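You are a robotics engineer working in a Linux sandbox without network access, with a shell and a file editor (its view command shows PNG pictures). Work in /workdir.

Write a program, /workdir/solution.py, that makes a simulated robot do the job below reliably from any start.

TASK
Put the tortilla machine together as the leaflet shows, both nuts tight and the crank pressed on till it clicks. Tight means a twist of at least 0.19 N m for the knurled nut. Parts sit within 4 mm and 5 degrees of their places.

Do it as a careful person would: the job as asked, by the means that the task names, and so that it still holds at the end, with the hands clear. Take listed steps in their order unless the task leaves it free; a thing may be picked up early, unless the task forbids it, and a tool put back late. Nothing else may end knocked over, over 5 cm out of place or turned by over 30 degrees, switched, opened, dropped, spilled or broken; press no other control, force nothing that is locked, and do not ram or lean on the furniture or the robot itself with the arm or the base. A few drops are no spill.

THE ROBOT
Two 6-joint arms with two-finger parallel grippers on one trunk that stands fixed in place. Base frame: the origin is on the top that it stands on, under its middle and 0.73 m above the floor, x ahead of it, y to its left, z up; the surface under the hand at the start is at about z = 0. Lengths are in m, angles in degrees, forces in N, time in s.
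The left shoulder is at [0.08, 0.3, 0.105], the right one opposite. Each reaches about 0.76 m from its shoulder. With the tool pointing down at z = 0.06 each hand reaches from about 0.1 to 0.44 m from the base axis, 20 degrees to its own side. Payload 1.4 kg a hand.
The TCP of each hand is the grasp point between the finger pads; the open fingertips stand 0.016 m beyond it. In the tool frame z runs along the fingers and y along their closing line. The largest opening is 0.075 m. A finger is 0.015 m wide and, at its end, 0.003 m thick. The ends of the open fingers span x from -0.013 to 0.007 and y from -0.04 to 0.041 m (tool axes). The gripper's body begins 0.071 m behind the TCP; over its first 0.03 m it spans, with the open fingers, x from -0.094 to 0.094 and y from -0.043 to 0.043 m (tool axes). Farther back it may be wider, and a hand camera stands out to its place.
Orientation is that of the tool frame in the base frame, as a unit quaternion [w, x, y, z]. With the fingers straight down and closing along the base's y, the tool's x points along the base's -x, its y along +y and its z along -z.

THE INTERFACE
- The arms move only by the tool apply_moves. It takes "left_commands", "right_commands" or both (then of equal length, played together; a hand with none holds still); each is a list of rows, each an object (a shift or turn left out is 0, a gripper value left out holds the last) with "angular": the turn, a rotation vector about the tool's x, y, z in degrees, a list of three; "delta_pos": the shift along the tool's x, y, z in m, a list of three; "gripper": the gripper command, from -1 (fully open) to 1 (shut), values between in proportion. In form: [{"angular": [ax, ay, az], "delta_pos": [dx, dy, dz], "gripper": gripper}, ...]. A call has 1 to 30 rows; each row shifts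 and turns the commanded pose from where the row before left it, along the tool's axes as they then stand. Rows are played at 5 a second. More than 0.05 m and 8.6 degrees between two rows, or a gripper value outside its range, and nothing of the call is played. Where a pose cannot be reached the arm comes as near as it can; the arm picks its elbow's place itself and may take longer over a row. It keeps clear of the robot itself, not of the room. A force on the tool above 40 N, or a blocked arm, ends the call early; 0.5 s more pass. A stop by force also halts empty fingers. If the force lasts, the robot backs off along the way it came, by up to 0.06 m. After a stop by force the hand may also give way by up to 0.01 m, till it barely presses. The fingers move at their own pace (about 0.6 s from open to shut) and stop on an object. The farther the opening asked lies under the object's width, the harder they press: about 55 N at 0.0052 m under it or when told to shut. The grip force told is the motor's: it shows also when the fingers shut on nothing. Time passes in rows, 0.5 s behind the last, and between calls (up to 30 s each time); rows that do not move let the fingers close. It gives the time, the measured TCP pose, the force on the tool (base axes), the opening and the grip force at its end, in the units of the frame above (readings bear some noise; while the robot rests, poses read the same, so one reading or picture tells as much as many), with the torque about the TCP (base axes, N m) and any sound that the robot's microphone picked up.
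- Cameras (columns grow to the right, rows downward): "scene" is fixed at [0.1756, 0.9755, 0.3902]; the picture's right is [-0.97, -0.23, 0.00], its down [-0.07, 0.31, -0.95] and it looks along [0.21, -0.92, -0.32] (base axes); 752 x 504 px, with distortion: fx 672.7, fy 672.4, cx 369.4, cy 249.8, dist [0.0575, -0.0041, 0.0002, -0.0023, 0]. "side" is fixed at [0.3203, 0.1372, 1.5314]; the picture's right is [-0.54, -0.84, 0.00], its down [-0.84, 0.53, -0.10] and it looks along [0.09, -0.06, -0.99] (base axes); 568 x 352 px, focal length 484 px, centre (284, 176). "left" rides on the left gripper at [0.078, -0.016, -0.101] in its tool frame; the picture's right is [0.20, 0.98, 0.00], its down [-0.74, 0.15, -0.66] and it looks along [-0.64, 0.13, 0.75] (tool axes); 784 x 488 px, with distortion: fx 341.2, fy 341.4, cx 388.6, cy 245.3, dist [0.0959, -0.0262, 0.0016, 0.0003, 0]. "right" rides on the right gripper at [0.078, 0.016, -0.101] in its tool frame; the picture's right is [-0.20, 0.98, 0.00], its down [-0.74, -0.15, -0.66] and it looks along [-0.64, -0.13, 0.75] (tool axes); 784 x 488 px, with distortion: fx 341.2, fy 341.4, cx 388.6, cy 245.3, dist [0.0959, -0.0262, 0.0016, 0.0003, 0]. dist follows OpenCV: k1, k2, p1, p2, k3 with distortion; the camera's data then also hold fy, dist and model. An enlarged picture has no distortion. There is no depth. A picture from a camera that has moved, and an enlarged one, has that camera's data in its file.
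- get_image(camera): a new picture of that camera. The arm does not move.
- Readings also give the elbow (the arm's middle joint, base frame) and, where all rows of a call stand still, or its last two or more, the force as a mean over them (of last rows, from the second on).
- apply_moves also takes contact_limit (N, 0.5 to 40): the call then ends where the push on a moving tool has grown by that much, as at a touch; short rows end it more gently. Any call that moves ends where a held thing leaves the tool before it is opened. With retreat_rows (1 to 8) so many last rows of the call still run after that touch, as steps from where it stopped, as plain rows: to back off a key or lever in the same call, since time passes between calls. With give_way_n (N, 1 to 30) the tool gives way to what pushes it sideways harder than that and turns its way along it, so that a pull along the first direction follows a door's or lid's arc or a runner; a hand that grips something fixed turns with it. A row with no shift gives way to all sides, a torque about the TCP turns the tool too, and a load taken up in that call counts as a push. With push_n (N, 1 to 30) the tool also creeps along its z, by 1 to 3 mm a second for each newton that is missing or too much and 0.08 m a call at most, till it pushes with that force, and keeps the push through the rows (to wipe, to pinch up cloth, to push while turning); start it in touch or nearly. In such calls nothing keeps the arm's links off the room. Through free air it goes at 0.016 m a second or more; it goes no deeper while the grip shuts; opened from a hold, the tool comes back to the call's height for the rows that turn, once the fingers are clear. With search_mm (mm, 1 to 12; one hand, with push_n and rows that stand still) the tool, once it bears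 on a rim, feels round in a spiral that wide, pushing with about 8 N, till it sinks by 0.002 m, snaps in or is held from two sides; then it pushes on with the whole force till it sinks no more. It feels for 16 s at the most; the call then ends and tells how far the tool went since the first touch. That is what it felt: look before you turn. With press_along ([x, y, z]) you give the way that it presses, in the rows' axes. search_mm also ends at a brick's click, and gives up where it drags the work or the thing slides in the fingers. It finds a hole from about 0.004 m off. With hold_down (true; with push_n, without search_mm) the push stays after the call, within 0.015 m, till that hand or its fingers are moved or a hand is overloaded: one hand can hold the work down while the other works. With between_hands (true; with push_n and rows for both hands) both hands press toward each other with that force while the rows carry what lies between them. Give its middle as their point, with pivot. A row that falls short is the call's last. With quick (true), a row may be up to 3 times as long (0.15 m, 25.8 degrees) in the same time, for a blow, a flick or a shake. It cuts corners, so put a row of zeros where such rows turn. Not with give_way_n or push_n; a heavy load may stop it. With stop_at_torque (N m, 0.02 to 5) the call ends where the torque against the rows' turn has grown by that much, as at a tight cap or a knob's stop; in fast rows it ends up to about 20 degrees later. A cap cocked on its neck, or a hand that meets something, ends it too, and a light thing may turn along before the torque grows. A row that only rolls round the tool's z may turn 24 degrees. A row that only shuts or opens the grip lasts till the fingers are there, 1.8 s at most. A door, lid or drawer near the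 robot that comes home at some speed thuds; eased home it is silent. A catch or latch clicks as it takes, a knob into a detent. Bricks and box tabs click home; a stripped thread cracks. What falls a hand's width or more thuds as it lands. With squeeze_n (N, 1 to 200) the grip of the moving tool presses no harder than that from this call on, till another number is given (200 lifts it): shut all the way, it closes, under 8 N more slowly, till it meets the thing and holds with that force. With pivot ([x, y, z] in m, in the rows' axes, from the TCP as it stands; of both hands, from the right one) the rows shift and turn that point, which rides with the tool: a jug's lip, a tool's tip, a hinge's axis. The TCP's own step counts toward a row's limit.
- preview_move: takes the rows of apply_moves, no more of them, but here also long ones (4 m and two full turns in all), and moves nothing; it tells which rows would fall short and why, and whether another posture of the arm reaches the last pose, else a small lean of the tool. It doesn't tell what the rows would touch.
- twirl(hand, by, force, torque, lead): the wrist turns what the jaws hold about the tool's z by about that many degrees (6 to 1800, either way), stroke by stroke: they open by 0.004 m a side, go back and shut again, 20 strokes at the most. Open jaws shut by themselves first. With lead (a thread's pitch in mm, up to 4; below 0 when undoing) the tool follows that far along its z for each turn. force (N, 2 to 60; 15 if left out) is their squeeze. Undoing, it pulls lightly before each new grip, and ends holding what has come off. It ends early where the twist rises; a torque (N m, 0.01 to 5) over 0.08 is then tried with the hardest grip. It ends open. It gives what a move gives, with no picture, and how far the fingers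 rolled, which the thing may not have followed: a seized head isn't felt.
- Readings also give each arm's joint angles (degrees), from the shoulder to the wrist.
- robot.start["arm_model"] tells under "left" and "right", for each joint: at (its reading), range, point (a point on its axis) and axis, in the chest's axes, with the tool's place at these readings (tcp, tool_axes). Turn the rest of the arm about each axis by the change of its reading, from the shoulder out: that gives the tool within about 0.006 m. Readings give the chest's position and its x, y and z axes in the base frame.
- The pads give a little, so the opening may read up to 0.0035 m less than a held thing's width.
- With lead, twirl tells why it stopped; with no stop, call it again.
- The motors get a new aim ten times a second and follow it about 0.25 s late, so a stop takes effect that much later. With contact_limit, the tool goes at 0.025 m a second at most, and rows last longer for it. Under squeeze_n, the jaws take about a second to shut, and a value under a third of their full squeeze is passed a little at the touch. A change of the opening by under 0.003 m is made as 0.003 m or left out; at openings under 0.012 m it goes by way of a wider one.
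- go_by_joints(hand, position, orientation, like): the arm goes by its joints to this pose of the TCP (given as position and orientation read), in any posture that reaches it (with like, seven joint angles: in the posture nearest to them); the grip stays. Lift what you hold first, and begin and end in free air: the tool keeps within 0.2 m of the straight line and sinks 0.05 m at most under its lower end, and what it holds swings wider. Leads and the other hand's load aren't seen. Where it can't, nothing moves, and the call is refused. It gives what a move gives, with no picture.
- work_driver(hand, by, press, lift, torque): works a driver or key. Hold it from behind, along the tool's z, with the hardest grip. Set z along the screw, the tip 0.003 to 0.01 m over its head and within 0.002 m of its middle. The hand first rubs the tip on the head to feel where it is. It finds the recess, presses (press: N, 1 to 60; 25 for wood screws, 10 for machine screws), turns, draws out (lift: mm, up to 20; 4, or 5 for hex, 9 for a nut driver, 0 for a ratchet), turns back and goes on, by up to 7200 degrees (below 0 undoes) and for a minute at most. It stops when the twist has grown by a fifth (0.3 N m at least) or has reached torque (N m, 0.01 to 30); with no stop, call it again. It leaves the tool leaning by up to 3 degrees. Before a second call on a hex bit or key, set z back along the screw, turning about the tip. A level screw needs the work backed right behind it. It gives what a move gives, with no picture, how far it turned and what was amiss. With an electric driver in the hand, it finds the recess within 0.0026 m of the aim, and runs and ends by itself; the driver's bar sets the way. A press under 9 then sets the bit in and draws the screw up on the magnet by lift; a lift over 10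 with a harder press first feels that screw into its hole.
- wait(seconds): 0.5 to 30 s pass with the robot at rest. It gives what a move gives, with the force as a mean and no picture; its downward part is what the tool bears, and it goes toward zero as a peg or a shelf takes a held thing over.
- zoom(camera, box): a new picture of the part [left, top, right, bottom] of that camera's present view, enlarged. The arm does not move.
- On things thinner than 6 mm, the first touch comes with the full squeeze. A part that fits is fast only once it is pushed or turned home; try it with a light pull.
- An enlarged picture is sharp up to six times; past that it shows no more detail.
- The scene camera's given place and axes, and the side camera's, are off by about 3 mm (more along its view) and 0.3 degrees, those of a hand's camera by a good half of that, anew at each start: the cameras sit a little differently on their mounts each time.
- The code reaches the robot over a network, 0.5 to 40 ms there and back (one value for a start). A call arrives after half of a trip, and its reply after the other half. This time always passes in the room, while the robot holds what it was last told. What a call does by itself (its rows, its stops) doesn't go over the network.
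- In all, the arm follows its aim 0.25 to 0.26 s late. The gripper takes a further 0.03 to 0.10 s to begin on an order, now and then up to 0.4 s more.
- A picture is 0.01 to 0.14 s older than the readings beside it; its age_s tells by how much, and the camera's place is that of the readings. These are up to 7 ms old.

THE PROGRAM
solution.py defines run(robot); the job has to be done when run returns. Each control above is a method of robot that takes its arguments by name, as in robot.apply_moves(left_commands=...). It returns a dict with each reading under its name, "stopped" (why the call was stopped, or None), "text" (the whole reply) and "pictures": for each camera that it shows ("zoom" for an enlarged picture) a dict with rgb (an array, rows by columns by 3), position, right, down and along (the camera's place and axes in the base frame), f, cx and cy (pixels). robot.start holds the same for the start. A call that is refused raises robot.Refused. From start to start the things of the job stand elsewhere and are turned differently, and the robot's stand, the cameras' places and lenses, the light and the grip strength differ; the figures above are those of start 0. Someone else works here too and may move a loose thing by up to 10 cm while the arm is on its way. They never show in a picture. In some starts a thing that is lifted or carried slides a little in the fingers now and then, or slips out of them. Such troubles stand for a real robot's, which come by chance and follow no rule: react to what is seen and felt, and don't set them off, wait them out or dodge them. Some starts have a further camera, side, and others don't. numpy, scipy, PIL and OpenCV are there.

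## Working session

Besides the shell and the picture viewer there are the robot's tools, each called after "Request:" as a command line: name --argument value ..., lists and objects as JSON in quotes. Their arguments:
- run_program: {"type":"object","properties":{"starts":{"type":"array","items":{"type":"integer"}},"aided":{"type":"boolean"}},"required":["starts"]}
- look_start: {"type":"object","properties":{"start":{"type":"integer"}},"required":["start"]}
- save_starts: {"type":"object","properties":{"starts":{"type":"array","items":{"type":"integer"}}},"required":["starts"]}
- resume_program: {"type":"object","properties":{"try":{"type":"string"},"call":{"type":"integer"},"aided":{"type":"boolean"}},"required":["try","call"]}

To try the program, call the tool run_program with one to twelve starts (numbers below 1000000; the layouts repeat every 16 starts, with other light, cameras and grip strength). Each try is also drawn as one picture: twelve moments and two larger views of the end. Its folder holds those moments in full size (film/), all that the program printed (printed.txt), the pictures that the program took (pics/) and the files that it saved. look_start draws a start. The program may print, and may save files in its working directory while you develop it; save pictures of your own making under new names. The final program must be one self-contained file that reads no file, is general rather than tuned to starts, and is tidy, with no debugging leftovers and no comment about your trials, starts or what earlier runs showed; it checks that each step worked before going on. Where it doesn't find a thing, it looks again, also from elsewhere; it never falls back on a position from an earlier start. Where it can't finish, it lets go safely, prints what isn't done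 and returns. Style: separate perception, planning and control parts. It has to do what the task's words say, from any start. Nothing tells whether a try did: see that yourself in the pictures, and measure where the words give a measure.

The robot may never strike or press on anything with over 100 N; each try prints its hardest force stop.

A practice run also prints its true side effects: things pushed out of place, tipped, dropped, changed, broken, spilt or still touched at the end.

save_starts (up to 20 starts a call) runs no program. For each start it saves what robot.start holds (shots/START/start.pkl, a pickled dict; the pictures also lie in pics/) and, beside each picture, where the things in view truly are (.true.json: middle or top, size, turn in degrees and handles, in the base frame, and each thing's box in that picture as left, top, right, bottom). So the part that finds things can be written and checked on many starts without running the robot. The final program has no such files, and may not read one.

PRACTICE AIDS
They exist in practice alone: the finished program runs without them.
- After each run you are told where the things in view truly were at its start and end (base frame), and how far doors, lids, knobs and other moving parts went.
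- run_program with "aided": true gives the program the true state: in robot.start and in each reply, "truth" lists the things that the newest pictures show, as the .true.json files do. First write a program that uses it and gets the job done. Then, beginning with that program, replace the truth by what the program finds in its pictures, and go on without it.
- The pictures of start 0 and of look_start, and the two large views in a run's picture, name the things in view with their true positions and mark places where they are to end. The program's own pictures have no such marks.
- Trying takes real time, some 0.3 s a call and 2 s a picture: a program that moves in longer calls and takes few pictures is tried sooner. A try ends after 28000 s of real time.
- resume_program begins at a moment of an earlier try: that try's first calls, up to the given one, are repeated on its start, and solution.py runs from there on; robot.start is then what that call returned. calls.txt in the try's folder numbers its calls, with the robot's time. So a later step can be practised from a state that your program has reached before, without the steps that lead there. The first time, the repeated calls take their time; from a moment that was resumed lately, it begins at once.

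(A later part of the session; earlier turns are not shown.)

```bash
cd /workdir && sed -n 900,1310p solution.py
```

```text
        return [thing for thing in self.things if thing.kind is kind]

    def load(self, hand):
        return next((thing for thing in self.things if thing.parent is self.tools[hand]), None)

    def follow(self, hand, read):
        """Takes over a tool's pose as read; what was learnt of the hand's rest fades as it moves."""
        tool, q = self.tools[hand], joints_for(hand, read)
        if np.isnan(q).any():
            return
        travel = np.linalg.norm(q - tool.q)
        kept = np.exp(-(travel / 45) ** 1.5)
        tool.q, tool.place = q, from_twist(to_twist(tool.place) * kept)
        self.cov[tool.cells] *= kept
        self.cov[:, tool.cells] *= kept
        self.loosen(tool, (1 - kept ** 2) * Tool.REST + min(travel / 0.5, 1) ** 2 * Tool.PLAY)

    def follow_reply(self, reply):
        for hand, tool in self.tools.items():
            self.follow(hand, read_pose(reply, hand))
            tool.opening = reply[hand + "_opening"]

    def follow_picture(self, hand, picture):
        self.follow(hand, camera_pose(picture) @ inverse(self.told_mounts[hand]))

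    def loosen(self, body, cov):
        self.cov[body.cells, body.cells] += cov

    def reset(self, thing, place, cov, parent=None):
        thing.place, thing.parent = place, parent
        self.cov[thing.cells] = 0
        self.cov[:, thing.cells] = 0
        self.loosen(thing, cov)

    def attach(self, thing, parent):
        """Lets the thing go with another parent from where it is now."""
        place, rates = self.between(parent, thing)
        change = np.eye(len(self.cov))
        change[thing.cells] = rates
        thing.place, thing.parent, self.cov = place, parent, change @ self.cov @ change.T

    def between(self, outer, inner):
        """The pose of one body in the axes of another, and its rates."""
        if outer is None:
            return inner.pose, inner.rates(len(self.cov))
        place = inverse(outer.pose) @ inner.pose
        return place, inner.rates(len(self.cov)) - adjoint(inverse(place)) @ outer.rates(len(self.cov))

    def doubt(self, outer, inner):
        rates = self.between(outer, inner)[1]
        return rates @ self.cov @ rates.T

    def surprise(self, outer, inner, found):
        """How many standard deviations a match lies from what was expected."""
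        off = to_twist(inverse(self.between(outer, inner)[0]) @ found.place)
        weight = self._terms(outer, inner, found)[1]
        return np.sqrt(abs(off @ np.linalg.solve(np.eye(6) + weight @ self.doubt(outer, inner), weight @ off)))

    def learn(self, outer, inner, found):
        """Takes in a measured pose of one body in the axes of another."""
        total = np.zeros(len(self.cov))
        for _ in range(3):
            rates, weight, pull = self._terms(outer, inner, found)
            gain = self.cov @ rates.T @ np.linalg.inv(np.eye(6) + weight @ rates @ self.cov @ rates.T)
            change = gain @ (pull + weight @ rates @ total) - total
            total += change
            for body in self.bodies:
                body.correct(change)
        self.cov = self.cov - gain @ weight @ rates @ self.cov
        self.cov = (self.cov + self.cov.T) / 2

    def _terms(self, outer, inner, found):
        place, rates = self.between(outer, inner)
        soften = np.linalg.inv(np.eye(6) + found.knowledge @ (self.FLOOR if inner.kind is None else inner.kind.floor))
        off = to_twist(inverse(place) @ found.place)
        return rates, soften @ found.knowledge, soften @ (found.knowledge @ off + found.pull)


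# =============================================================================
# Perception: finding things and keeping track of them
# =============================================================================

TABLE = ((0.08, 0.66), (-0.72, 0.72))
WALL = ((0.74, 0.9), (-0.7, 0.1), (-0.007, 0.01))
WANTED = {FRAME: 1, SLIDE: 1, BLUE: 1, HOPPER: 1, GUARD: 1, WHITE: 1, LID: 1, BAR: 2, NUT: 2, CRANK: 1}


@functools.lru_cache(maxsize=None)
def gripper_at(millimetres):
    return gripper_shape(millimetres * MM)


def in_level_axes(place, cov):
    """A covariance given in the base's axes, about the pose's origin, in the pose's own axes."""
    back = adjoint(pose(rotation=place[:3, :3].T))
    return back @ cov @ back.T


def first(entry):
    return entry[0]


def upright(place, height):
    return shift(*place[:2, 3], height) @ turn(z=heading(place))


def nearest_twin(kind, place, like):
    """Of the poses that look the same, the one nearest to another."""
    if kind.axis is not None:
        swing = np.cross(like[:3, kind.axis], place[:3, kind.axis])
        angle = np.arctan2(np.linalg.norm(swing), like[:3, kind.axis] @ place[:3, kind.axis])
        return pose(place[:3, 3], turn(*np.degrees(angle) * unit(swing))[:3, :3] @ like[:3, :3])
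    return min((place @ same for same in kind.same), key=lambda twin: gap(twin, like)[1])


class Sight:
    """Reads pictures into the world."""

    FAIR, GOOD, SURE, PROOF, PLAIN = 0.3, 0.4, 0.5, 0.12, 0.45
    WINDOW = spread(8, 8, 8, 4, 4, 4)

    def __init__(self, world, start):
        self.world, self.casts, self.stands, self.saw_machine = world, {hand: [] for hand in HANDS}, {}, False
        self.mirages, self.last_seen = [], {}
        for hand in HANDS:
            self.calibrate(hand, start["pictures"][hand])

    def view(self, hand, picture):
        return View(picture, np.median(self.casts[hand], axis=0) if self.casts[hand] else (1, 1, 1))

    def calibrate(self, hand, picture):
        """The empty fingers show how the camera sits on the hand, and its colour cast."""
        world, view = self.world, View(picture)
        tool, camera = world.tools[hand], world.cameras[hand]
        fingers = gripper_shape(tool.opening)
        found = match(view, fingers, world.between(camera, tool)[0], world.doubt(camera, tool) + World.FLOOR)
        if found.merit > self.SURE and world.surprise(camera, tool, found) < 5:
            world.learn(camera, tool, found)
        place = world.between(camera, tool)[0]
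        spots = fingers.spots[facing_spots(fingers, inverse(place)[:3, 3])]
        colours = view.rgb[view.cells(carry(place, spots[in_sight(view, fingers, place, spots, ())]))] + 1.0
        self.casts[hand].append(np.median(colours / colours.mean(axis=1, keepdims=True), axis=0))

    def hands_before(self, hand):
        back = inverse(self.world.cameras[hand].pose)
        margins = {hand: 0.7, other_hand(hand): 3 if self.world.load(other_hand(hand)) else 8}
        return [(gripper_at(round(tool.opening / MM)), back @ tool.pose, margins[name] * MM)
                for name, tool in self.world.tools.items()]

    def things_before(self, camera, but=None):
        return [(thing.kind.shape, inverse(camera) @ thing.pose, 0.3 * MM) for thing in self.world.things
                if thing is not but and thing.kind is not BOARD]

    def fit(self, hand, view, thing, slack=None, loose=None):
        """Matches a thing where it is expected; with slack, the thing or the loose body may have shifted that much."""
        world, camera = self.world, self.world.cameras[hand]
        covers = self.hands_before(hand) + self.things_before(camera.pose, thing)
        cov = np.linalg.inv(np.linalg.inv(world.doubt(camera, thing) + 4 * thing.kind.floor) + np.linalg.inv(self.WINDOW))
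        lever = adjoint(inverse(world.between(loose or thing, thing)[0]))
        covs = [cov] if slack is None else [cov + share * lever @ slack @ lever.T for share in (0.15, 1)]
        return max((match(view, thing.kind.shape, world.between(camera, thing)[0], cov, covers, True) for cov in covs),
                   key=lambda found: found.evidence)

    def track(self, hand, view, thing, slack=None, loose=None):
        """Takes in where a picture shows a thing, if that is credible; the slack is used only where it pays."""
        world, camera = self.world, self.world.cameras[hand]
        found, least = self.fit(hand, view, thing), self.FAIR if thing.held else self.GOOD

        def likely(candidate):
            return candidate.credible(least) and world.surprise(camera, thing, candidate) < 5

        if slack is not None and found.length > 60:
            wide = self.fit(hand, view, thing, slack, loose)
            if wide.credible(least) and (wide.evidence > found.evidence + 25 or not likely(found)):
                found = wide
                if world.surprise(camera, thing, found) > 2.5:
                    world.loosen(loose or thing, slack)
        if likely(found):
            world.learn(camera, thing, found)
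            found.taken = True
            thing.doubtful &= found.merit < 0.6
        return found

    def anchor(self, hand, view, members):
        """Places a hand by that member of the machine which its picture shows best; returns it, or None."""
        tool = self.world.tools[hand]
        for slack, least in ((None, 0.6), (6 * Tool.REST, 0.5)):
            fits = [(self.fit(hand, view, thing, slack, tool), thing) for thing in members]
            evidence, thing = max(((found.evidence * (found.merit > least), thing) for found, thing in fits),
                                  key=first, default=(0, None))
            if evidence > 60 and self.track(hand, view, thing, slack, tool).taken:
                return thing
        return None

    def track_all(self, hand, view, sought=None, slack=None):
        """Tracks the things in view, the machine first; returns the match of the one sought."""
        back, near = inverse(self.world.cameras[hand].pose), []
        for thing in sorted(self.world.things, key=lambda thing: -thing.kind.shape.radius):
            middle = carry(back @ thing.pose, thing.kind.shape.centre)
            if thing is not sought and (thing.kind is FRAME or middle[2] > 0
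                                        and np.linalg.norm(middle) < (0.5 if sought is None else 0.3)):
                near.append(thing)
        anchor = self.anchor(hand, view, [thing for thing in near if FRAME in (thing.kind, thing.parent and thing.parent.kind)])
        self.saw_machine, found = anchor is not None, sought and self.track(hand, view, sought, slack)
        for thing in near:
            if thing is not anchor:
                self.track(hand, view, thing)
        return found

    def register(self, shots):
        """Places the cameras of earlier pictures by the things known so far."""
        world = self.world
        now = {hand: forward(hand, tool.q) for hand, tool in world.tools.items()}
        for shot in nearest_first(shots, carry(world.all(FRAME)[0].pose, FRAME.shape.centre)):
            world.follow(shot.hand, shot.read)
            self.track_all(shot.hand, shot.view)
            shot.camera, shot.doubt = world.cameras[shot.hand].pose, world.doubt(None, world.cameras[shot.hand])
        for hand, read in now.items():
            world.follow(hand, read)

    def discover(self, shots, kind, rests, area=TABLE, proof=PROOF):
        """Searches pictures for one more thing of a kind, and believes it if they agree on it."""
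        guesses = []
        for shot in shots:
            shot.covers = shot.hands + self.things_before(shot.camera)
            free = shot.view.free_of([cover[:2] for cover in shot.covers])
            guesses += [guess for rest in rests for guess in scan(shot.view, shot.camera, kind, rest, area, free)]
        guesses = [(score, place) for score, place in guesses if not self.taken(kind, place)]
        votes = [score + sum(s ** 3 for s, other in guesses if alike(kind, place, other, 1.6)) for score, place in guesses]
        chosen = []
        for k in np.argsort(votes)[::-1]:
            if len(chosen) < 3 + len(rests) and not any(alike(kind, guesses[k][1], other) for other in chosen):
                chosen.append(guesses[k][1])
        if not chosen:
            return None
        evidence, place, cov = self.refine(shots, kind, chosen)
        if evidence < proof or self.taken(kind, place):
            return None
        if kind is FRAME:
            return self.world.add(kind, upright(place, 0), spread(30, 30, 0.1, 0.05, 0.05, 10))
        thing = self.add(kind, place, 2 * cov + in_level_axes(place, spread(2.5, 2.5, 1, 0.2, 0.2, 1)))
        thing.doubtful = evidence < self.PLAIN
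        return thing

    def refine(self, shots, kind, guesses):
        """The best of the guesses, also turned about, laid flat or back in its stand, as verify gives it."""
        def judge(guess, tilt, bonus=1.0):
            evidence, place, cov = verify(shots, kind, guess, tilt)
            height = self.hover(kind, place)
            return evidence * (bonus - 0.5 * ramp(abs(height), 2.5 * MM, 6 * MM) - 0.4 * ramp(height, -6 * MM, -12 * MM)), place, cov

        free = 0.3 if kind is FRAME or kind in STORED.values() else max(5, np.degrees(3.5 * MM / kind.shape.radius))
        grounded = [shift(z=-self.hover(kind, guess)) @ guess for guess in guesses if self.hover(kind, guess) and free > 1]
        best = max([judge(guess, free) for guess in guesses] + [judge(guess, 0.7) for guess in grounded], key=first)
        if len(kind.same) == 1:
            reverse = best[1] @ (at(z=20) @ turn(x=180) if kind is NUT else turn(*180 * best[1][2, :3]))
            best = max(best, judge(reverse, free), key=first)
        if free > 1 and abs(best[1][2, 2]) > 0.7:
            spot = shift(*carry(best[1], kind.shape.centre)[:2]) @ turn(z=heading(best[1]))
            flats = [at(z=level) @ spot @ rest for level in (0, BOARD_TOP) for rest in kind.rests if abs(rest[2, 2]) > 0.999]
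            best = max(best, *(judge(flat, 0.7, 1.1) for flat in flats), key=first)
        return best if self.stand(kind) is None else max(best, verify(shots, kind, self.stand(kind).pose, 0.7), key=first)

    def hover(self, kind, place):
        """How high a part at that place would be above the boards and the table, once the boards are known."""
        corners, boards = carry(place, kind.shape.corners), self.world.all(BOARD)
        over = [np.all(np.abs(carry(inverse(board.pose), corners)) < BOARD.shape.half_size + EZ, axis=1) for board in boards]
        return np.min(corners[:, 2] - BOARD_TOP * MM * np.any(over, axis=0)) if len(boards) == 2 else 0.0

    def add(self, kind, place, cov):
        """A new thing, as uncertain as the frame and by that much more."""
        frame = self.world.all(FRAME)[0]
        thing = self.world.add(kind, inverse(frame.pose) @ place, cov, frame)
        self.world.attach(thing, None)
        return thing

    def discover_boards(self, shots):
        """Finds the boards in a plan of the table that shows where the pictures saw wood."""
        step, (xs, ys) = 2.5 * MM, TABLE
        grid = np.stack(np.meshgrid(np.arange(*xs, step), np.arange(*ys, step), [BOARD_TOP * MM]), axis=-1)[:, :, 0]
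        votes = []
        for shot in shots:
            shot.covers = shot.hands + self.things_before(shot.camera)
            seen = carry(inverse(shot.camera), grid)
            cells = shot.view.cells(seen)
            shown = shot.view.free_of([cover[:2] for cover in shot.covers])[cells] & (seen[..., 2] > 0.05)
            votes.append(shown * (2 * shot.view.tones(["wood"], cells)[0] - 1) / np.sum(seen ** 2, axis=-1))
        plan = np.tanh(np.sum(votes, axis=0) / 10).astype(np.float32)
        half = int(BOARD.shape.radius / step) + 1
        outline = BOARD.shape.corners[[0, 2, 6, 4]]
        masks = [cv2.fillConvexPoly(np.zeros((2 * half + 1,) * 2, np.float32),
                                    np.round(carry(turn(z=yaw), outline)[:, :2] / step + half).astype(np.int32), 1)
                 for yaw in range(0, 180, 3)]
        scores = np.array([cv2.filter2D(plan, -1, mask / mask.sum(), borderType=cv2.BORDER_CONSTANT) for mask in masks])
        for _ in range(5):
            k, row, column = np.unravel_index(scores.argmax(), scores.shape)
            place = shift(*grid[row, column, :2]) @ turn(z=3 * k)
            evidence = verify(shots, BOARD, place, 0.3)[0]
            if evidence > self.PROOF:
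                self.add(BOARD, place, spread(2.5, 2.5, 0.1, 0.05, 0.05, 1.5))
            if len(self.world.all(BOARD)) == 2:
                break
            scores[:, np.linalg.norm(grid - grid[row, column], axis=-1) < (0.25 if evidence > self.PROOF else 0.1)] = -1

    def discover_rack(self, shots):
        """Finds the towel rack on the wall behind the table by its rods and dark knobs, in pictures that look level."""
        self.register(shots)
        grid = np.stack(np.meshgrid(*(np.arange(*ends, 0.007) for ends in WALL)), axis=-1).reshape(-1, 3)
        knobs = np.array([solid.corners.mean(axis=0) for solid in RACK.shape.solids if solid.tone == "black"])
        samples, scores = np.tile(sketch(RACK.shape, 160, 15, 90)[0], (len(grid), 1)), 0.0
        for shot in shots:
            view, back = shot.view, inverse(shot.camera)
            free, shifts = view.free_of([cover[:2] for cover in shot.hands]), grid @ back[:3, :3].T
            dark = cv2.blur(cv2.dilate(view.tones(["black"])[0], np.ones((5, 5))), (7, 7))
            scores += (edge_fit(view, np.where(free, view.edge_map(9), np.nan), RACK.shape, back, samples, shifts)
                       * (1 + seen_mean(np.where(free, dark, np.nan)[view.cells(carry(back, knobs) + shifts[:, None])])))
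        evidence, place, _ = max((verify(shots, RACK, pose(grid[k]), 0.3) for k in np.argsort(-scores)[:4]), key=first)
        if scores.max() > 0.65 * len(shots) and evidence > -0.1:
            self.world.rack = upright(place, 0)

    def discover_stored(self, shots, kind):
        """Finds a part that stands in its holder, and notes the holder too."""
        thing = self.discover(shots, STORED[kind], STORED[kind].rests)
        if thing is not None:
            thing.kind = kind
            thing.place = upright(thing.place, thing.place[2, 3])
            self.stands[kind] = self.world.add(STANDS[kind], np.eye(4), World.FLOOR, thing)
        return thing

    def stand(self, kind):
        """The cradle or holder in which that kind of part was found, or None."""
        return self.stands[kind] if self.stands.get(kind) in self.world.things else None

    def missing(self):
        return [kind for kind, count in WANTED.items() for _ in range(count - len(self.world.all(kind)))]

    def discover_missing(self, shots, area=TABLE, proof=PROOF):
        """Searches the pictures for all that is not yet known, the plainest things first."""
        for kind in self.missing():
            if kind is not FRAME and not self.world.all(FRAME):
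                return
            thing = self.discover_stored(shots, kind) if kind in STANDS and self.stand(kind) is None else None
            for rests in [kind.rests] if self.world.all(BOARD) else (kind.rests[:1], kind.rests[1:]):
                if thing is None and rests:
                    thing = self.discover(shots, kind, rests, area, proof)
            if thing is not None and kind in (FRAME, HOPPER) and area is TABLE:
                self.register(shots)
        if not self.world.all(BOARD):
            self.discover_boards(shots)
        self.register(shots)

    def forget(self, thing):
        """Gives up a thing; one that was never plain to see may have been a mirage."""
        if thing.doubtful:
            self.mirages.append((thing.kind, thing.pose))
        if not thing.doubtful or thing.kind not in self.last_seen:
            self.last_seen[thing.kind] = thing.pose[:3, 3]
        self.world.forget(thing)

    def taken(self, kind, place):
        """Whether a known thing, or a mirage, already fills that place."""
        middle = carry(place, kind.shape.centre)
        return (any(np.linalg.norm(carry(thing.pose, thing.kind.shape.centre) - middle)
                    < 0.35 * min(kind.shape.radius, thing.kind.shape.radius) + 4 * MM
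                    for thing in self.world.things if thing.kind in WANTED)
                or any(seeming is kind and alike(kind, place, where) for seeming, where in self.mirages))


class Shot:
    """A picture kept for searching, with the camera's place and the hands that block it."""

    def __init__(self, sight, hand, view):
        world = sight.world
        self.hand, self.view, self.read = hand, view, forward(hand, world.tools[hand].q)
        self.camera, self.doubt = world.cameras[hand].pose, world.doubt(None, world.cameras[hand])
        self.hands = self.covers = sight.hands_before(hand)


def nearest_first(shots, point):
    """The pictures in the order of how near and how central they show a point."""
    offsets = [carry(inverse(shot.camera), point) for shot in shots]
    return [shots[k] for k in np.argsort([np.linalg.norm(offset) + np.hypot(*offset[:2]) for offset in offsets])]


def verify(shots, kind, place, tilt):
    """Refines a guess picture by picture; returns the evidence for it, its pose and covariance."""
    cov, evidence = in_level_axes(place, spread(7, 7, 1 if tilt < 1 else 5, tilt, tilt, max(tilt, 7))), 0.0
    for shot in nearest_first(shots, carry(place, kind.shape.centre))[:7]:
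        back = inverse(shot.camera)
        lever = adjoint(inverse(place) @ shot.camera)
        blur = lever @ shot.doubt @ lever.T + World.FLOOR
        found = match(shot.view, kind.shape, back @ place, cov + blur, shot.covers)
        whole = 7 * kind.shape.radius * shot.view.focus[0] / 0.3
        evidence += (found.merit - 0.45) * ramp(found.length, 0.1 * whole, 0.7 * whole)
        if found.merit > 0.4:
            soften = np.linalg.inv(np.eye(6) + found.knowledge @ blur)
            pull = soften @ (found.knowledge @ to_twist(inverse(back @ place) @ found.place) + found.pull)
            cov = np.linalg.inv(np.linalg.inv(cov) + soften @ found.knowledge)
            place = place @ from_twist(cov @ pull)
    return evidence, place, (cov + cov.T) / 2


# =============================================================================
# Planning: clearance and paths
# =============================================================================

JOINT_LEVERS = np.array([5.5, 5.5, 5.5, 4.5, 4.0, 4.0]) * MM
AMPLE = 12 * MM
CAMERA = np.array([78, 0, -101]) * MM
LOOKOUTS = np.array([np.r_[yaw, reach, swing, roll] for yaw, reach, swing, roll in itertools.product(
    range(-20, 61, 10), ((-19, 110, 85), (-8, 92, 83), (8, 81, 84), (-2, 95, 68)), (75, 90, 105), range(-60, 61, 30))], float)
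```

```bash
cd /workdir && sed -n 1310,1720p solution.py
```

```text
    range(-20, 61, 10), ((-19, 110, 85), (-8, 92, 83), (8, 81, 84), (-2, 95, 68)), (75, 90, 105), range(-60, 61, 30))], float)


def stride(a, b):
    """About how far the hand travels between two sets of joint angles."""
    return np.linalg.norm((a - b) * JOINT_LEVERS, axis=-1)


def skin(shape, edge_count, spot_count):
    return np.vstack([points[::max(1, len(points) // count)]
                      for points, count in ((shape.points, edge_count), (shape.spots, spot_count))])


def grown(solids, margin):
    """A shape that surrounds the solids by a margin (mm)."""
    steps = margin * np.vstack([np.eye(3), -np.eye(3)])
    return Shape([Solid((solid.corners[:, None] / MM + steps).reshape(-1, 3)) for solid in solids], spacing=0.1)


FINGERS = skin(Shape(gripper_shape(0.02).solids[1:4]), 130, 50) + [0, 0.01, 0]
CARRIAGE = skin(Shape([box((-94, 10), (-23, 0), (-71, -49))]), 36, 1)
HAND_BODY = Shape([box((-94, 10), (-43, 43), (-78, -49)), box((-95, -15), (-29, 29), (-166, -78)),
                   box((72, 98), (-31, 31), (-124, -95)), box((-15, 72), (-14, 14), (-135, -108))])
PALM = skin(HAND_BODY, 260, 160)
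WRIST_BODY = Shape([box((-30, 74), (-35, 35), (-35, 38)), turned(2, [(-30, 30), (96, 30)], centre=(74, 0))])
WRIST_PARTS = skin(WRIST_BODY, 70, 110)
FOREARM_BODY = Shape([box((0, 245), (-32, 32), (28, 92))], spacing=0.1)
FOREARM_END = skin(Shape([box((150, 245), (-32, 32), (28, 92))]), 30, 20)

TRUNK = Shape([turned(2, [(0, 60), (50, 60), (108, 44)], sides=12),
               tapered([((-22, 22), (-22, 22), 108), ((-190, -146), (-22, 22), 450)])], spacing=0.1)
ARM_FOOT = Shape([turned(2, [(0, 62), (160, 62)], sides=12)], spacing=0.1)
RACK_ROOM = [grown([solid], 10) for solid in RACK.shape.solids if solid.corners[:, 0].min() < -0.25]


@functools.lru_cache(maxsize=None)
def finger_room(millimetres):
    return grown(gripper_at(millimetres).solids, 2)


def hand_points(opening):
    """Points on the gripper in the tool's axes, and the extra room that each is given."""
    jaw = np.vstack([FINGERS, CARRIAGE]) - [0, opening / 2, 0]
    margins = np.r_[np.zeros(len(FINGERS)), np.full(len(CARRIAGE), 3 * MM)]
    return np.vstack([jaw, jaw * [1, -1, 1], PALM]), np.r_[margins, margins, np.full(len(PALM), 3 * MM)]


def overreach(points):
    """How far points stand out toward the back of the table, where the leaflet leans."""
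    return np.max(points[:, 0] - 0.51 - 0.3 * points[:, 2])


class Space:
    """Tells how much room a hand, and what it holds, has among the known things."""

    def __init__(self, world, hand, load=None, without=(), alone=False):
        self.tool = world.tools[hand]
        self.load = np.zeros((0, 3)) if load is None else carry(load.place, skin(load.kind.shape, 300, 100))
        things = [(thing.kind.shape, thing.pose) for thing in world.things if thing is not load and thing not in without]
        things += [(TRUNK, np.eye(4))] + [(ARM_FOOT, shift(*arm_base(name)[:2])) for name in HANDS]
        things += [(shape, world.rack) for shape in RACK_ROOM if world.rack is not None]
        self.things = [(shape, inverse(place), carry(place, shape.centre)) for shape, place in things]
        self.other = world.tools[other_hand(hand)]
        if not alone:
            self.add_other_arm(self.other.q, self.other.opening)

    def add_other_arm(self, q, opening):
        _, elbow, bend, _, _ = pose(self.other.offset) @ np.array(arm_frames(self.other.hand, self.other.true_joints(q)))
        parts = [(FOREARM_BODY, elbow), (WRIST_BODY, bend), (HAND_BODY, self.other.pose_at(q)),
                 (finger_room(round(opening / MM)), self.other.pose_at(q))]
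        self.things += [(shape, inverse(place), carry(place, shape.centre)) for shape, place in parts]

    def points(self, q, opening):
        frames = arm_frames(self.tool.hand, self.tool.true_joints(q))
        points, margins = hand_points(opening)
        points = np.vstack([carry(frames[-1] @ self.tool.place, np.vstack([points, self.load])),
                            carry(frames[2], WRIST_PARTS), carry(frames[1], FOREARM_END)]) + self.tool.offset
        return points, np.r_[margins, np.zeros(len(self.load)), np.full(len(WRIST_PARTS) + len(FOREARM_END), 3 * MM)]

    def room(self, q, opening, enough=-1.0):
        """The least clearance, up to AMPLE; the search ends once it is under enough."""
        points, margins = self.points(q, opening)
        least = min(AMPLE, np.min(points[:, 2] - margins))
        low, high = points.min(axis=0), points.max(axis=0)
        for shape, back, middle in self.things:
            if least < enough:
                break
            if np.linalg.norm(middle - np.clip(middle, low, high)) < shape.radius + AMPLE:
                local = carry(back, points)
                near = np.all(np.abs(local - shape.centre) < shape.half_size + least + 5 * MM, axis=1)
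                if near.any():
                    least = min(least, np.min(-shape.depth(local[near]) - margins[near]))
        return least

    def overreach(self, q):
        return overreach(self.points(q, 0.04)[0])

    def roomy(self, q):
        """Whether the hand, with its fingers shut, is well clear of everything."""
        return self.overreach(q) < 0 and self.room(q, 0.0, AMPLE) >= AMPLE

    def waypoints(self, start, goal):
        """Postures above the ends, and then at random ever wider about the way."""
        ends = self.tool.pose_at(start), self.tool.pose_at(goal)
        yield from self.tool.joints_at(np.array([shift(z=rise) @ end for rise in (0.04, 0.09) for end in ends]))
        for size in np.linspace(0.4, 2.5, 500):
            share = np.clip(DICE.uniform(-0.3, 1.3), 0, 1)
            yield start + share * (goal - start) + size * DICE.normal((0, -9, -3, -3, 0, 0), (9, 10, 12, 12, 7, 14))

    def path(self, start, goal, opening):
        """Joint angles to pass through from start to goal: two trees grow from the ends until they meet."""
        ends = [(q, self.room(q, opening) - MM) for q in (start, goal)]
        farthest = max(self.overreach(start), self.overreach(goal), 0) + 12 * MM

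        def free(q):
            need = min(AMPLE - MM, *(room + 0.2 * stride(q, end) for end, room in ends))
            return self.room(q, opening, need) >= need and self.overreach(q) < farthest

        def steps(a, b):
            return np.linspace(a, b, 2 + int(stride(a, b) / (7 * MM)))[1:]

        def grow(tree, target):
            route = min(tree, key=lambda route: stride(route[-1], target))
            way = steps(route[-1], target)
            reached = len(list(itertools.takewhile(free, way)))
            if reached == len(way) or reached > 2:
                tree.append(route + [target if reached == len(way) else way[reached * 3 // 4]])
            return reached == len(way)

        def shortened(route):
            points = [q for a, b in zip(route, route[1:]) for q in np.linspace(a, b, 3, False)] + route[-1:]
            kept = [0]
            while kept[-1] < len(points) - 1:
                kept.append(next((k for k in range(len(points) - 1, kept[-1] + 1, -1)
                                  if all(map(free, DICE.permutation(steps(points[kept[-1]], points[k]))))), kept[-1] + 1))
            return [points[k] for k in kept]

        trees = [[start]], [[goal]]
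        if all(map(free, DICE.permutation(steps(start, goal)))):
            return [goal]
        for count, target in enumerate(self.waypoints(start, goal)):
            near, far = trees[count % 2], trees[1 - count % 2]
            size = len(near)
            if slack(target) > 3:
                grow(near, target)
            if len(near) > size and grow(far, near[-1][-1]):
                return shortened(shortened(trees[1][-1] + trees[0][-1][-2::-1])[::-1])[1:]
        raise Trouble(f"no free way for the {self.tool.hand} hand")


def blindness(world, hand, q, point):
    """How poorly a point is seen from those joint angles."""
    ray = carry(inverse(world.tools[hand].pose_at(q) @ world.cameras[hand].place), point)
    return np.linalg.norm(ray) + 0.4 * np.linalg.norm(unit(ray) - unit([0, -0.3, 1]))


def viewpoints(world, point):
    """Hands and joint angles from which a point on the table is seen, the best first and each well apart from the others."""
    eyes = []
    for hand, q in sorted(itertools.product(HANDS, LOOKOUTS),
                          key=lambda view: blindness(world, *view, point * [1, 1, 0]) + DICE.uniform(0, 0.03)):
        eye = carry(world.tools[hand].pose_at(q), CAMERA)
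        if all(np.linalg.norm(eye - other) > 0.08 for other in eyes) and Space(world, hand, alone=True).roomy(q):
            eyes.append(eye)
            yield hand, q


def visibility(world, hand, q, thing):
    """How much of a thing's edges a hand's camera would see from those joint angles, and how large."""
    tools = {name: tool.pose_at(q if name == hand else tool.q) for name, tool in world.tools.items()}
    camera = tools[hand] @ world.cameras[hand].place
    points = carry(thing.pose, skin(thing.kind.shape, 80, 1))
    rays = carry(inverse(camera), points)
    shown = np.all(np.abs(rays[:, :2]) < rays[:, 2:] * [0.95, 0.6], axis=1)
    covers = [(gripper_at(0 if name == hand else 30), place) for name, place in tools.items()]
    for shape, place in covers + [(other.kind.shape, other.pose) for other in world.things if other is not thing]:
        back = inverse(place)
        shown[shown] = ~shape.hides(carry(back, camera[:3, 3]), carry(back, points[shown]))
    return np.sum(1 / np.linalg.norm(rays[shown], axis=1))


def choose_lookout(world, hand, thing):
    """Joint angles from which an idle hand sees a thing well and keeps to its side of the other arm, or None."""
    side, busy, space = side_of(hand), world.tools[other_hand(hand)], Space(world, hand)
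    border = np.max(side * Space(world, busy.hand, world.load(busy.hand)).points(busy.q, busy.opening)[0][:, 1])
    scores = [visibility(world, hand, q, thing) for q in LOOKOUTS]
    for score, q in sorted(zip(scores, LOOKOUTS), key=first, reverse=True):
        if score > 0 and np.min(side * space.points(q, 0.0)[0][:, 1]) > border + 25 * MM and space.roomy(q):
            return q
    return None


# =============================================================================
# Planning: grips
# =============================================================================

class Grip:
    """The tool's pose in a part's axes, and the part's width there."""

    def __init__(self, place, width, cost):
        self.place, self.width, self.cost = place, width, cost


def pinches(point, across, width, depth, cost=0.0):
    """Grips from all sides on a point (mm), closing along a direction, the tips that far past the point."""
    across = unit(across)
    aside = unit(np.cross(across, EY if abs(across[1]) < 0.9 else EX))
    for sign, angle in itertools.product(SIDES, range(0, 360, 10)):
        axes = np.c_[aside, sign * across, np.cross(aside, sign * across)]
        yield Grip(pose(np.array(point) * MM, axes) @ turn(y=angle) @ at(2, 0, depth - 15.5), width * MM, cost)


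def round_pinches(point, axis, width, depth, cost=0.0):
    for angle in range(0, 180, 12):
        yield from pinches(point, turn(*angle * np.eye(3)[axis])[:3, 0], width, depth, cost)


def past_the_end(grips, x):
    """Grips near one end of a plate; dearer are those whose camera does not look past that end and down along it."""
    for grip in grips:
        camera = carry(grip.place, CAMERA) / MM
        grip.cost += 0 if camera[0] * np.sign(x) > 95 and camera[2] > 150 else 6
        yield grip


def clear_of_part(kind, grip, opening, room):
    points, margins = hand_points(opening)
    points = carry(grip.place, points)
    near = np.all(np.abs(points - kind.shape.centre) < kind.shape.half_size + 4 * MM, axis=1)
    return np.min(-kind.shape.depth(points[near]) - margins[near], initial=1) > room


def usable(kind, sets):
    grips = itertools.chain(*sets.get("roller" if kind in (WHITE, BLUE) else kind.name, list)())
    return [grip for grip in grips if clear_of_part(kind, grip, grip.width + 4 * MM, 0.8 * MM)]


@functools.lru_cache(maxsize=None)
def grips_of(kind):
    """The grips in which a part can be built in."""
    return usable(kind, {
        "roller": lambda: [round_pinches((0, 5, 0), 1, 46, 11), round_pinches((0, 5, 0), 1, 46, 6, 0.6)],
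        "bearing bar": lambda: [pinches((x, 0, 22.8), EY, 18, depth, abs(x) / 20 + (8 - depth) / 5)
                                for x in (0, -14, 14, -36, 36) for depth in (8, 5)],
        "nut": lambda: [round_pinches((0, 0, 10), 2, 24.8, 5)],
        "gear guard": lambda: [past_the_end(pinches((x, -4, 96.8), EY, 12, depth, (11 - depth) / 8), x)
                               for x in (-36, 36) for depth in (11, 7)],
        "hopper": lambda: [pinches((0, side * 49.55, 44), EY, 3, 9, 0.3) for side in SIDES]
        + [pinches((side * 35.4, y, 44), EX, 3, 9, abs(y) / 30) for side in SIDES for y in (0, -18, 18)],
        "lid": lambda: [round_pinches((0, 0, 29.5), 2, 25.4, 8)],
        "slide": lambda: [pinches((-59, 0, 21), EY, 38.4, 7), pinches((-59, 0, 22), EX, 5.8, 9)],
        "crank": lambda: [pinches((x, -22.8, 0), EY, 4.8, 5.5, (x - 21.5) / 5) for x in (21.5, 24)],
    })


@functools.lru_cache(maxsize=None)
def lifting_grips_of(kind):
    """The grips in which a part that has fallen over, or lies hemmed in, can at least be lifted."""
    return grips_of(kind) + usable(kind, {
        "roller": lambda: [pinches(carry(turn(y=angle), (0, 81.75, 16)), EY, 7.5, 7) for angle in range(0, 360, 30)],
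        "bearing bar": lambda: [pinches((side * 23.5, 0, 8), across, width, 4)
                                for side in SIDES for across, width in ((EX, 9.9), (EY, 11.3))]
        + [pinches((side * 41, 0, 22.8), EZ, 7.8, 5) for side in SIDES],
        "nut": lambda: [round_pinches((0, 0, 10), 2, 24.8, 2.5)],
        "gear guard": lambda: [pinches((x, -6, 96.85), EZ, 3.5, depth, (3 - depth) / 2) for x in (-25, 0, 25) for depth in (3, 1.5, 0)]
        + [pinches((x, 0, z), EY, 4, 7) for x in (-47, 0, 47) for z in (6, 45, 85)],
        "hopper": lambda: [pinches((side * 40, y, 9.5), EX, 10, 1, abs(y) / 30) for side in SIDES for y in (-56, 56)],
        "lid": lambda: [pinches((0, 0, 4), EX, 66, 3)]
        + [pinches(point, EZ, 12, 9) for side in SIDES for point in ((side * 28, 0, 6), (0, side * 42, 6))],
        "crank": lambda: [round_pinches((52.2, -52, 0), 1, 20, 4)],
    })


def pokes(kind, point, direction):
    """Poses of the shut fingers, in a part's axes, whose tips push on a point (mm)."""
    aside = unit(np.cross(direction, EZ if abs(direction[2]) < 0.9 else EX))
    straight = pose(rotation=np.c_[aside, np.cross(direction, aside), direction])
    tips, grips = hand_points(0.0)[0], []
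    for slant, bearing, roll in itertools.product((20, 35, 47, 58, 68), range(0, 360, 20), range(0, 360, 30)):
        place = straight @ turn(z=bearing) @ turn(y=slant) @ turn(z=roll - bearing)
        points = carry(place, tips)
        foremost = points[(points @ direction > np.max(points[tips[:, 2] > 0] @ direction) - MM) & (tips[:, 2] > 0)]
        grip = Grip(pose(np.array(point) * MM - foremost.mean(axis=0)) @ place, 0.0, (slant / 45) ** 2)
        if clear_of_part(kind, grip, 0.0, -1.2 * MM):
            grips.append(grip)
    return grips


class Seat:
    """Where a part goes in the machine's axes, and how it gets there.

    It comes in against way_out, halts for a look at each of the stops, and is let go within the early range.
    The variants are the poses that count as the same, each with its cost. The seat lies where
    the parts in the bearing seats have come to lie; a part is driven on from it to its home.
    """

    def __init__(self, name, kind, place, stops, way_out=EZ, early=(0, 0), variants=None, home=(0, 0, 0), bearers=(),
                 play=2.0, aim=1.0, snaps=False):
        self.name, self.kind, self.place, self.bearers, self.snaps = name, kind, place, bearers, snaps
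        self.play, self.aim = play * MM, aim * MM
        self.stops, self.way_out, self.early = np.array(stops) * MM, np.array(way_out, float), np.array(early) * MM
        self.variants = variants or [(same, 0.0) for same in kind.same]
        self.home, self.part, self.done, self.tries = at(*home) @ place, None, False, 0

    def lie(self):
        """The pose of the part that is in this seat; of those that look the same, the one most like its home."""
        return nearest_twin(self.kind, self.part.place, self.home)

    def offset(self):
        """The level shift and turn by which the bearing parts together lie off their homes."""
        if not self.bearers or not all(seat.part for seat in self.bearers):
            return np.eye(4)
        return level_fit(np.vstack([carry(seat.home, seat.kind.shape.corners) for seat in self.bearers]),
                         np.vstack([carry(seat.lie(), seat.kind.shape.corners) for seat in self.bearers]))

    def pose(self, frame, variant, height=0.0):
        return frame.pose @ self.offset() @ pose(self.way_out * height) @ self.place @ variant

    def only(self, place, like, way_out):
        """A seat at that place, for the part that is already here, turned the way it is."""
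        return Seat(self.name, self.kind, place, (10,), way_out, variants=[(inverse(place) @ like, 0.0)], bearers=self.bearers)


def leaned(tool, poses, pivots, most):
    """The poses, tipped outward about a point, or each about its own, by as little as brings them into reach."""
    pivots, out = np.broadcast_to(pivots, (len(poses), 3)), poses.copy()
    axis = unit(np.cross(pivots.mean(axis=0) - arm_base(tool.hand), EZ))
    for angle in np.linspace(most, 0, 5):
        tipped = turn(*angle * axis) @ poses
        tipped[:, :3, 3] += pivots - carry(turn(*angle * axis), pivots)
        good = slack(tool.joints_at(tipped)) > 3
        out[good] = tipped[good]
    return out


def posture_costs(tool, poses):
    """Joint angles for tool poses, and a cost for nearness to the joints' limits and for leaning."""
    q = tool.joints_at(poses)
    margin = slack(q)
    lean = np.degrees(np.arccos(np.clip(-poses[..., 2, 2], -1, 1)))
    camera_height = (poses @ [0.097, 0, -0.095, 1])[..., 2]
    cost = (lean / 45) ** 2 + 2 * ramp(margin, 14, 2) ** 2 + 2 * ramp(q[..., 2], 45, 15) ** 2
    return q, np.where((margin > 2) & (camera_height > 12 * MM) & (lean < 85), cost, np.inf)


def flatness(poses):
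    """A cost for tool poses from which the camera looks straight down, and so shows heights and tilts poorly."""
    return 1.5 * ramp(np.degrees(np.arccos(np.clip(poses[..., 2, :3] @ unit(CAMERA), -1, 1))), 28, 10)


def crowding(room, least=0.7 * MM):
    return np.inf if room < least else 3 * ramp(room, 7 * MM, 0) ** 2 + 3 * ramp(room, 2.5 * MM, 0)


class Grasp:
    """A hand and a grip with which a part can be taken and brought to a seat."""

    NEAR, BACK, LIFT, SPARE = 16 * MM, 45 * MM, 28 * MM, 14 * MM

    def __init__(self, hand, grip, variant, release, cost, meeting=None):
        self.hand, self.grip, self.variant, self.release, self.cost = hand, grip, variant, release, cost
        self.meeting, self.failures = meeting, 0

    @property
    def opening(self):
        return self.grip.width and self.grip.width + self.SPARE

    def held_at(self, opening):
        """Whether fingers that are told to shut, and stand that far apart, still hold the part."""
        return opening > max(self.grip.width - 5 * MM, 0.3 * self.grip.width)

    def poses(self, tool, thing):
        return taking_poses(tool, thing.pose, self.grip.place[None], thing.held)[0]

    def in_part_axes(self, cov):
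        """A covariance given about the tool's axes, in those of the part held."""
        return adjoint(self.grip.place) @ cov @ adjoint(self.grip.place).T


def taking_poses(tool, part, places, in_the_air):
    """For each grip, the tool's poses on the part, near it, back from it for a look, and with the part lifted."""
    points, origin, lift = (part @ places)[:, :3, 3], part[:3, 3], 0.0 if in_the_air else Grasp.LIFT
    tools = leaned(tool, part @ places, points, 6)
    return np.stack([tools, leaned(tool, tools @ shift(z=-Grasp.NEAR), origin, 4),
                     leaned(tool, tools @ shift(z=-Grasp.BACK), points, 16),
                     leaned(tool, shift(z=lift) @ tools, origin + lift * EZ, 8)], axis=1)


def taking_postures(tool, thing, grips, shunned):
    """For each grip, the joint angles of its taking poses, and a cost that does not yet count the room."""
    places = np.array([grip.place for grip in grips])
    poses = taking_poses(tool, thing.pose, places, thing.held)
    joints, costs = posture_costs(tool, poses)
    askew = np.degrees(np.linalg.norm((poses[:, 0] - thing.pose @ places)[:, :3, 1], axis=1))
    own = [grip.cost + 3 * ((tool.hand, grip) in shunned) for grip in grips]
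    return joints, own + 0.8 * askew + np.maximum(costs[:, 0], 0.5 * costs.max(axis=1))


def seating_postures(tool, frame, seat, grips, costs):
    """The grips (by number) and variants in which a hand reaches a seat, each with its cost added to the one given."""
    places, some = np.array([grip.place for grip in grips]), np.flatnonzero(np.isfinite(costs))
    for variant, extra in seat.variants:
        goals = np.array([seat.pose(frame, variant, height) for height in (0, seat.stops[0])]) @ places[some, None]
        totals = costs[some] + extra + posture_costs(tool, goals)[1].max(axis=1) + flatness(goals[:, 0])
        yield from ((total, tool.hand, k, variant) for total, k in zip(totals, some) if np.isfinite(total))


def taking_cost(space, grip, joints):
    cost = 0.0
    for q, opening in [(q, grip.width and grip.width + Grasp.SPARE) for q in joints] + [(joints[0], grip.width)]:
        cost = max(cost, crowding(space.room(q, opening, 0)))
```

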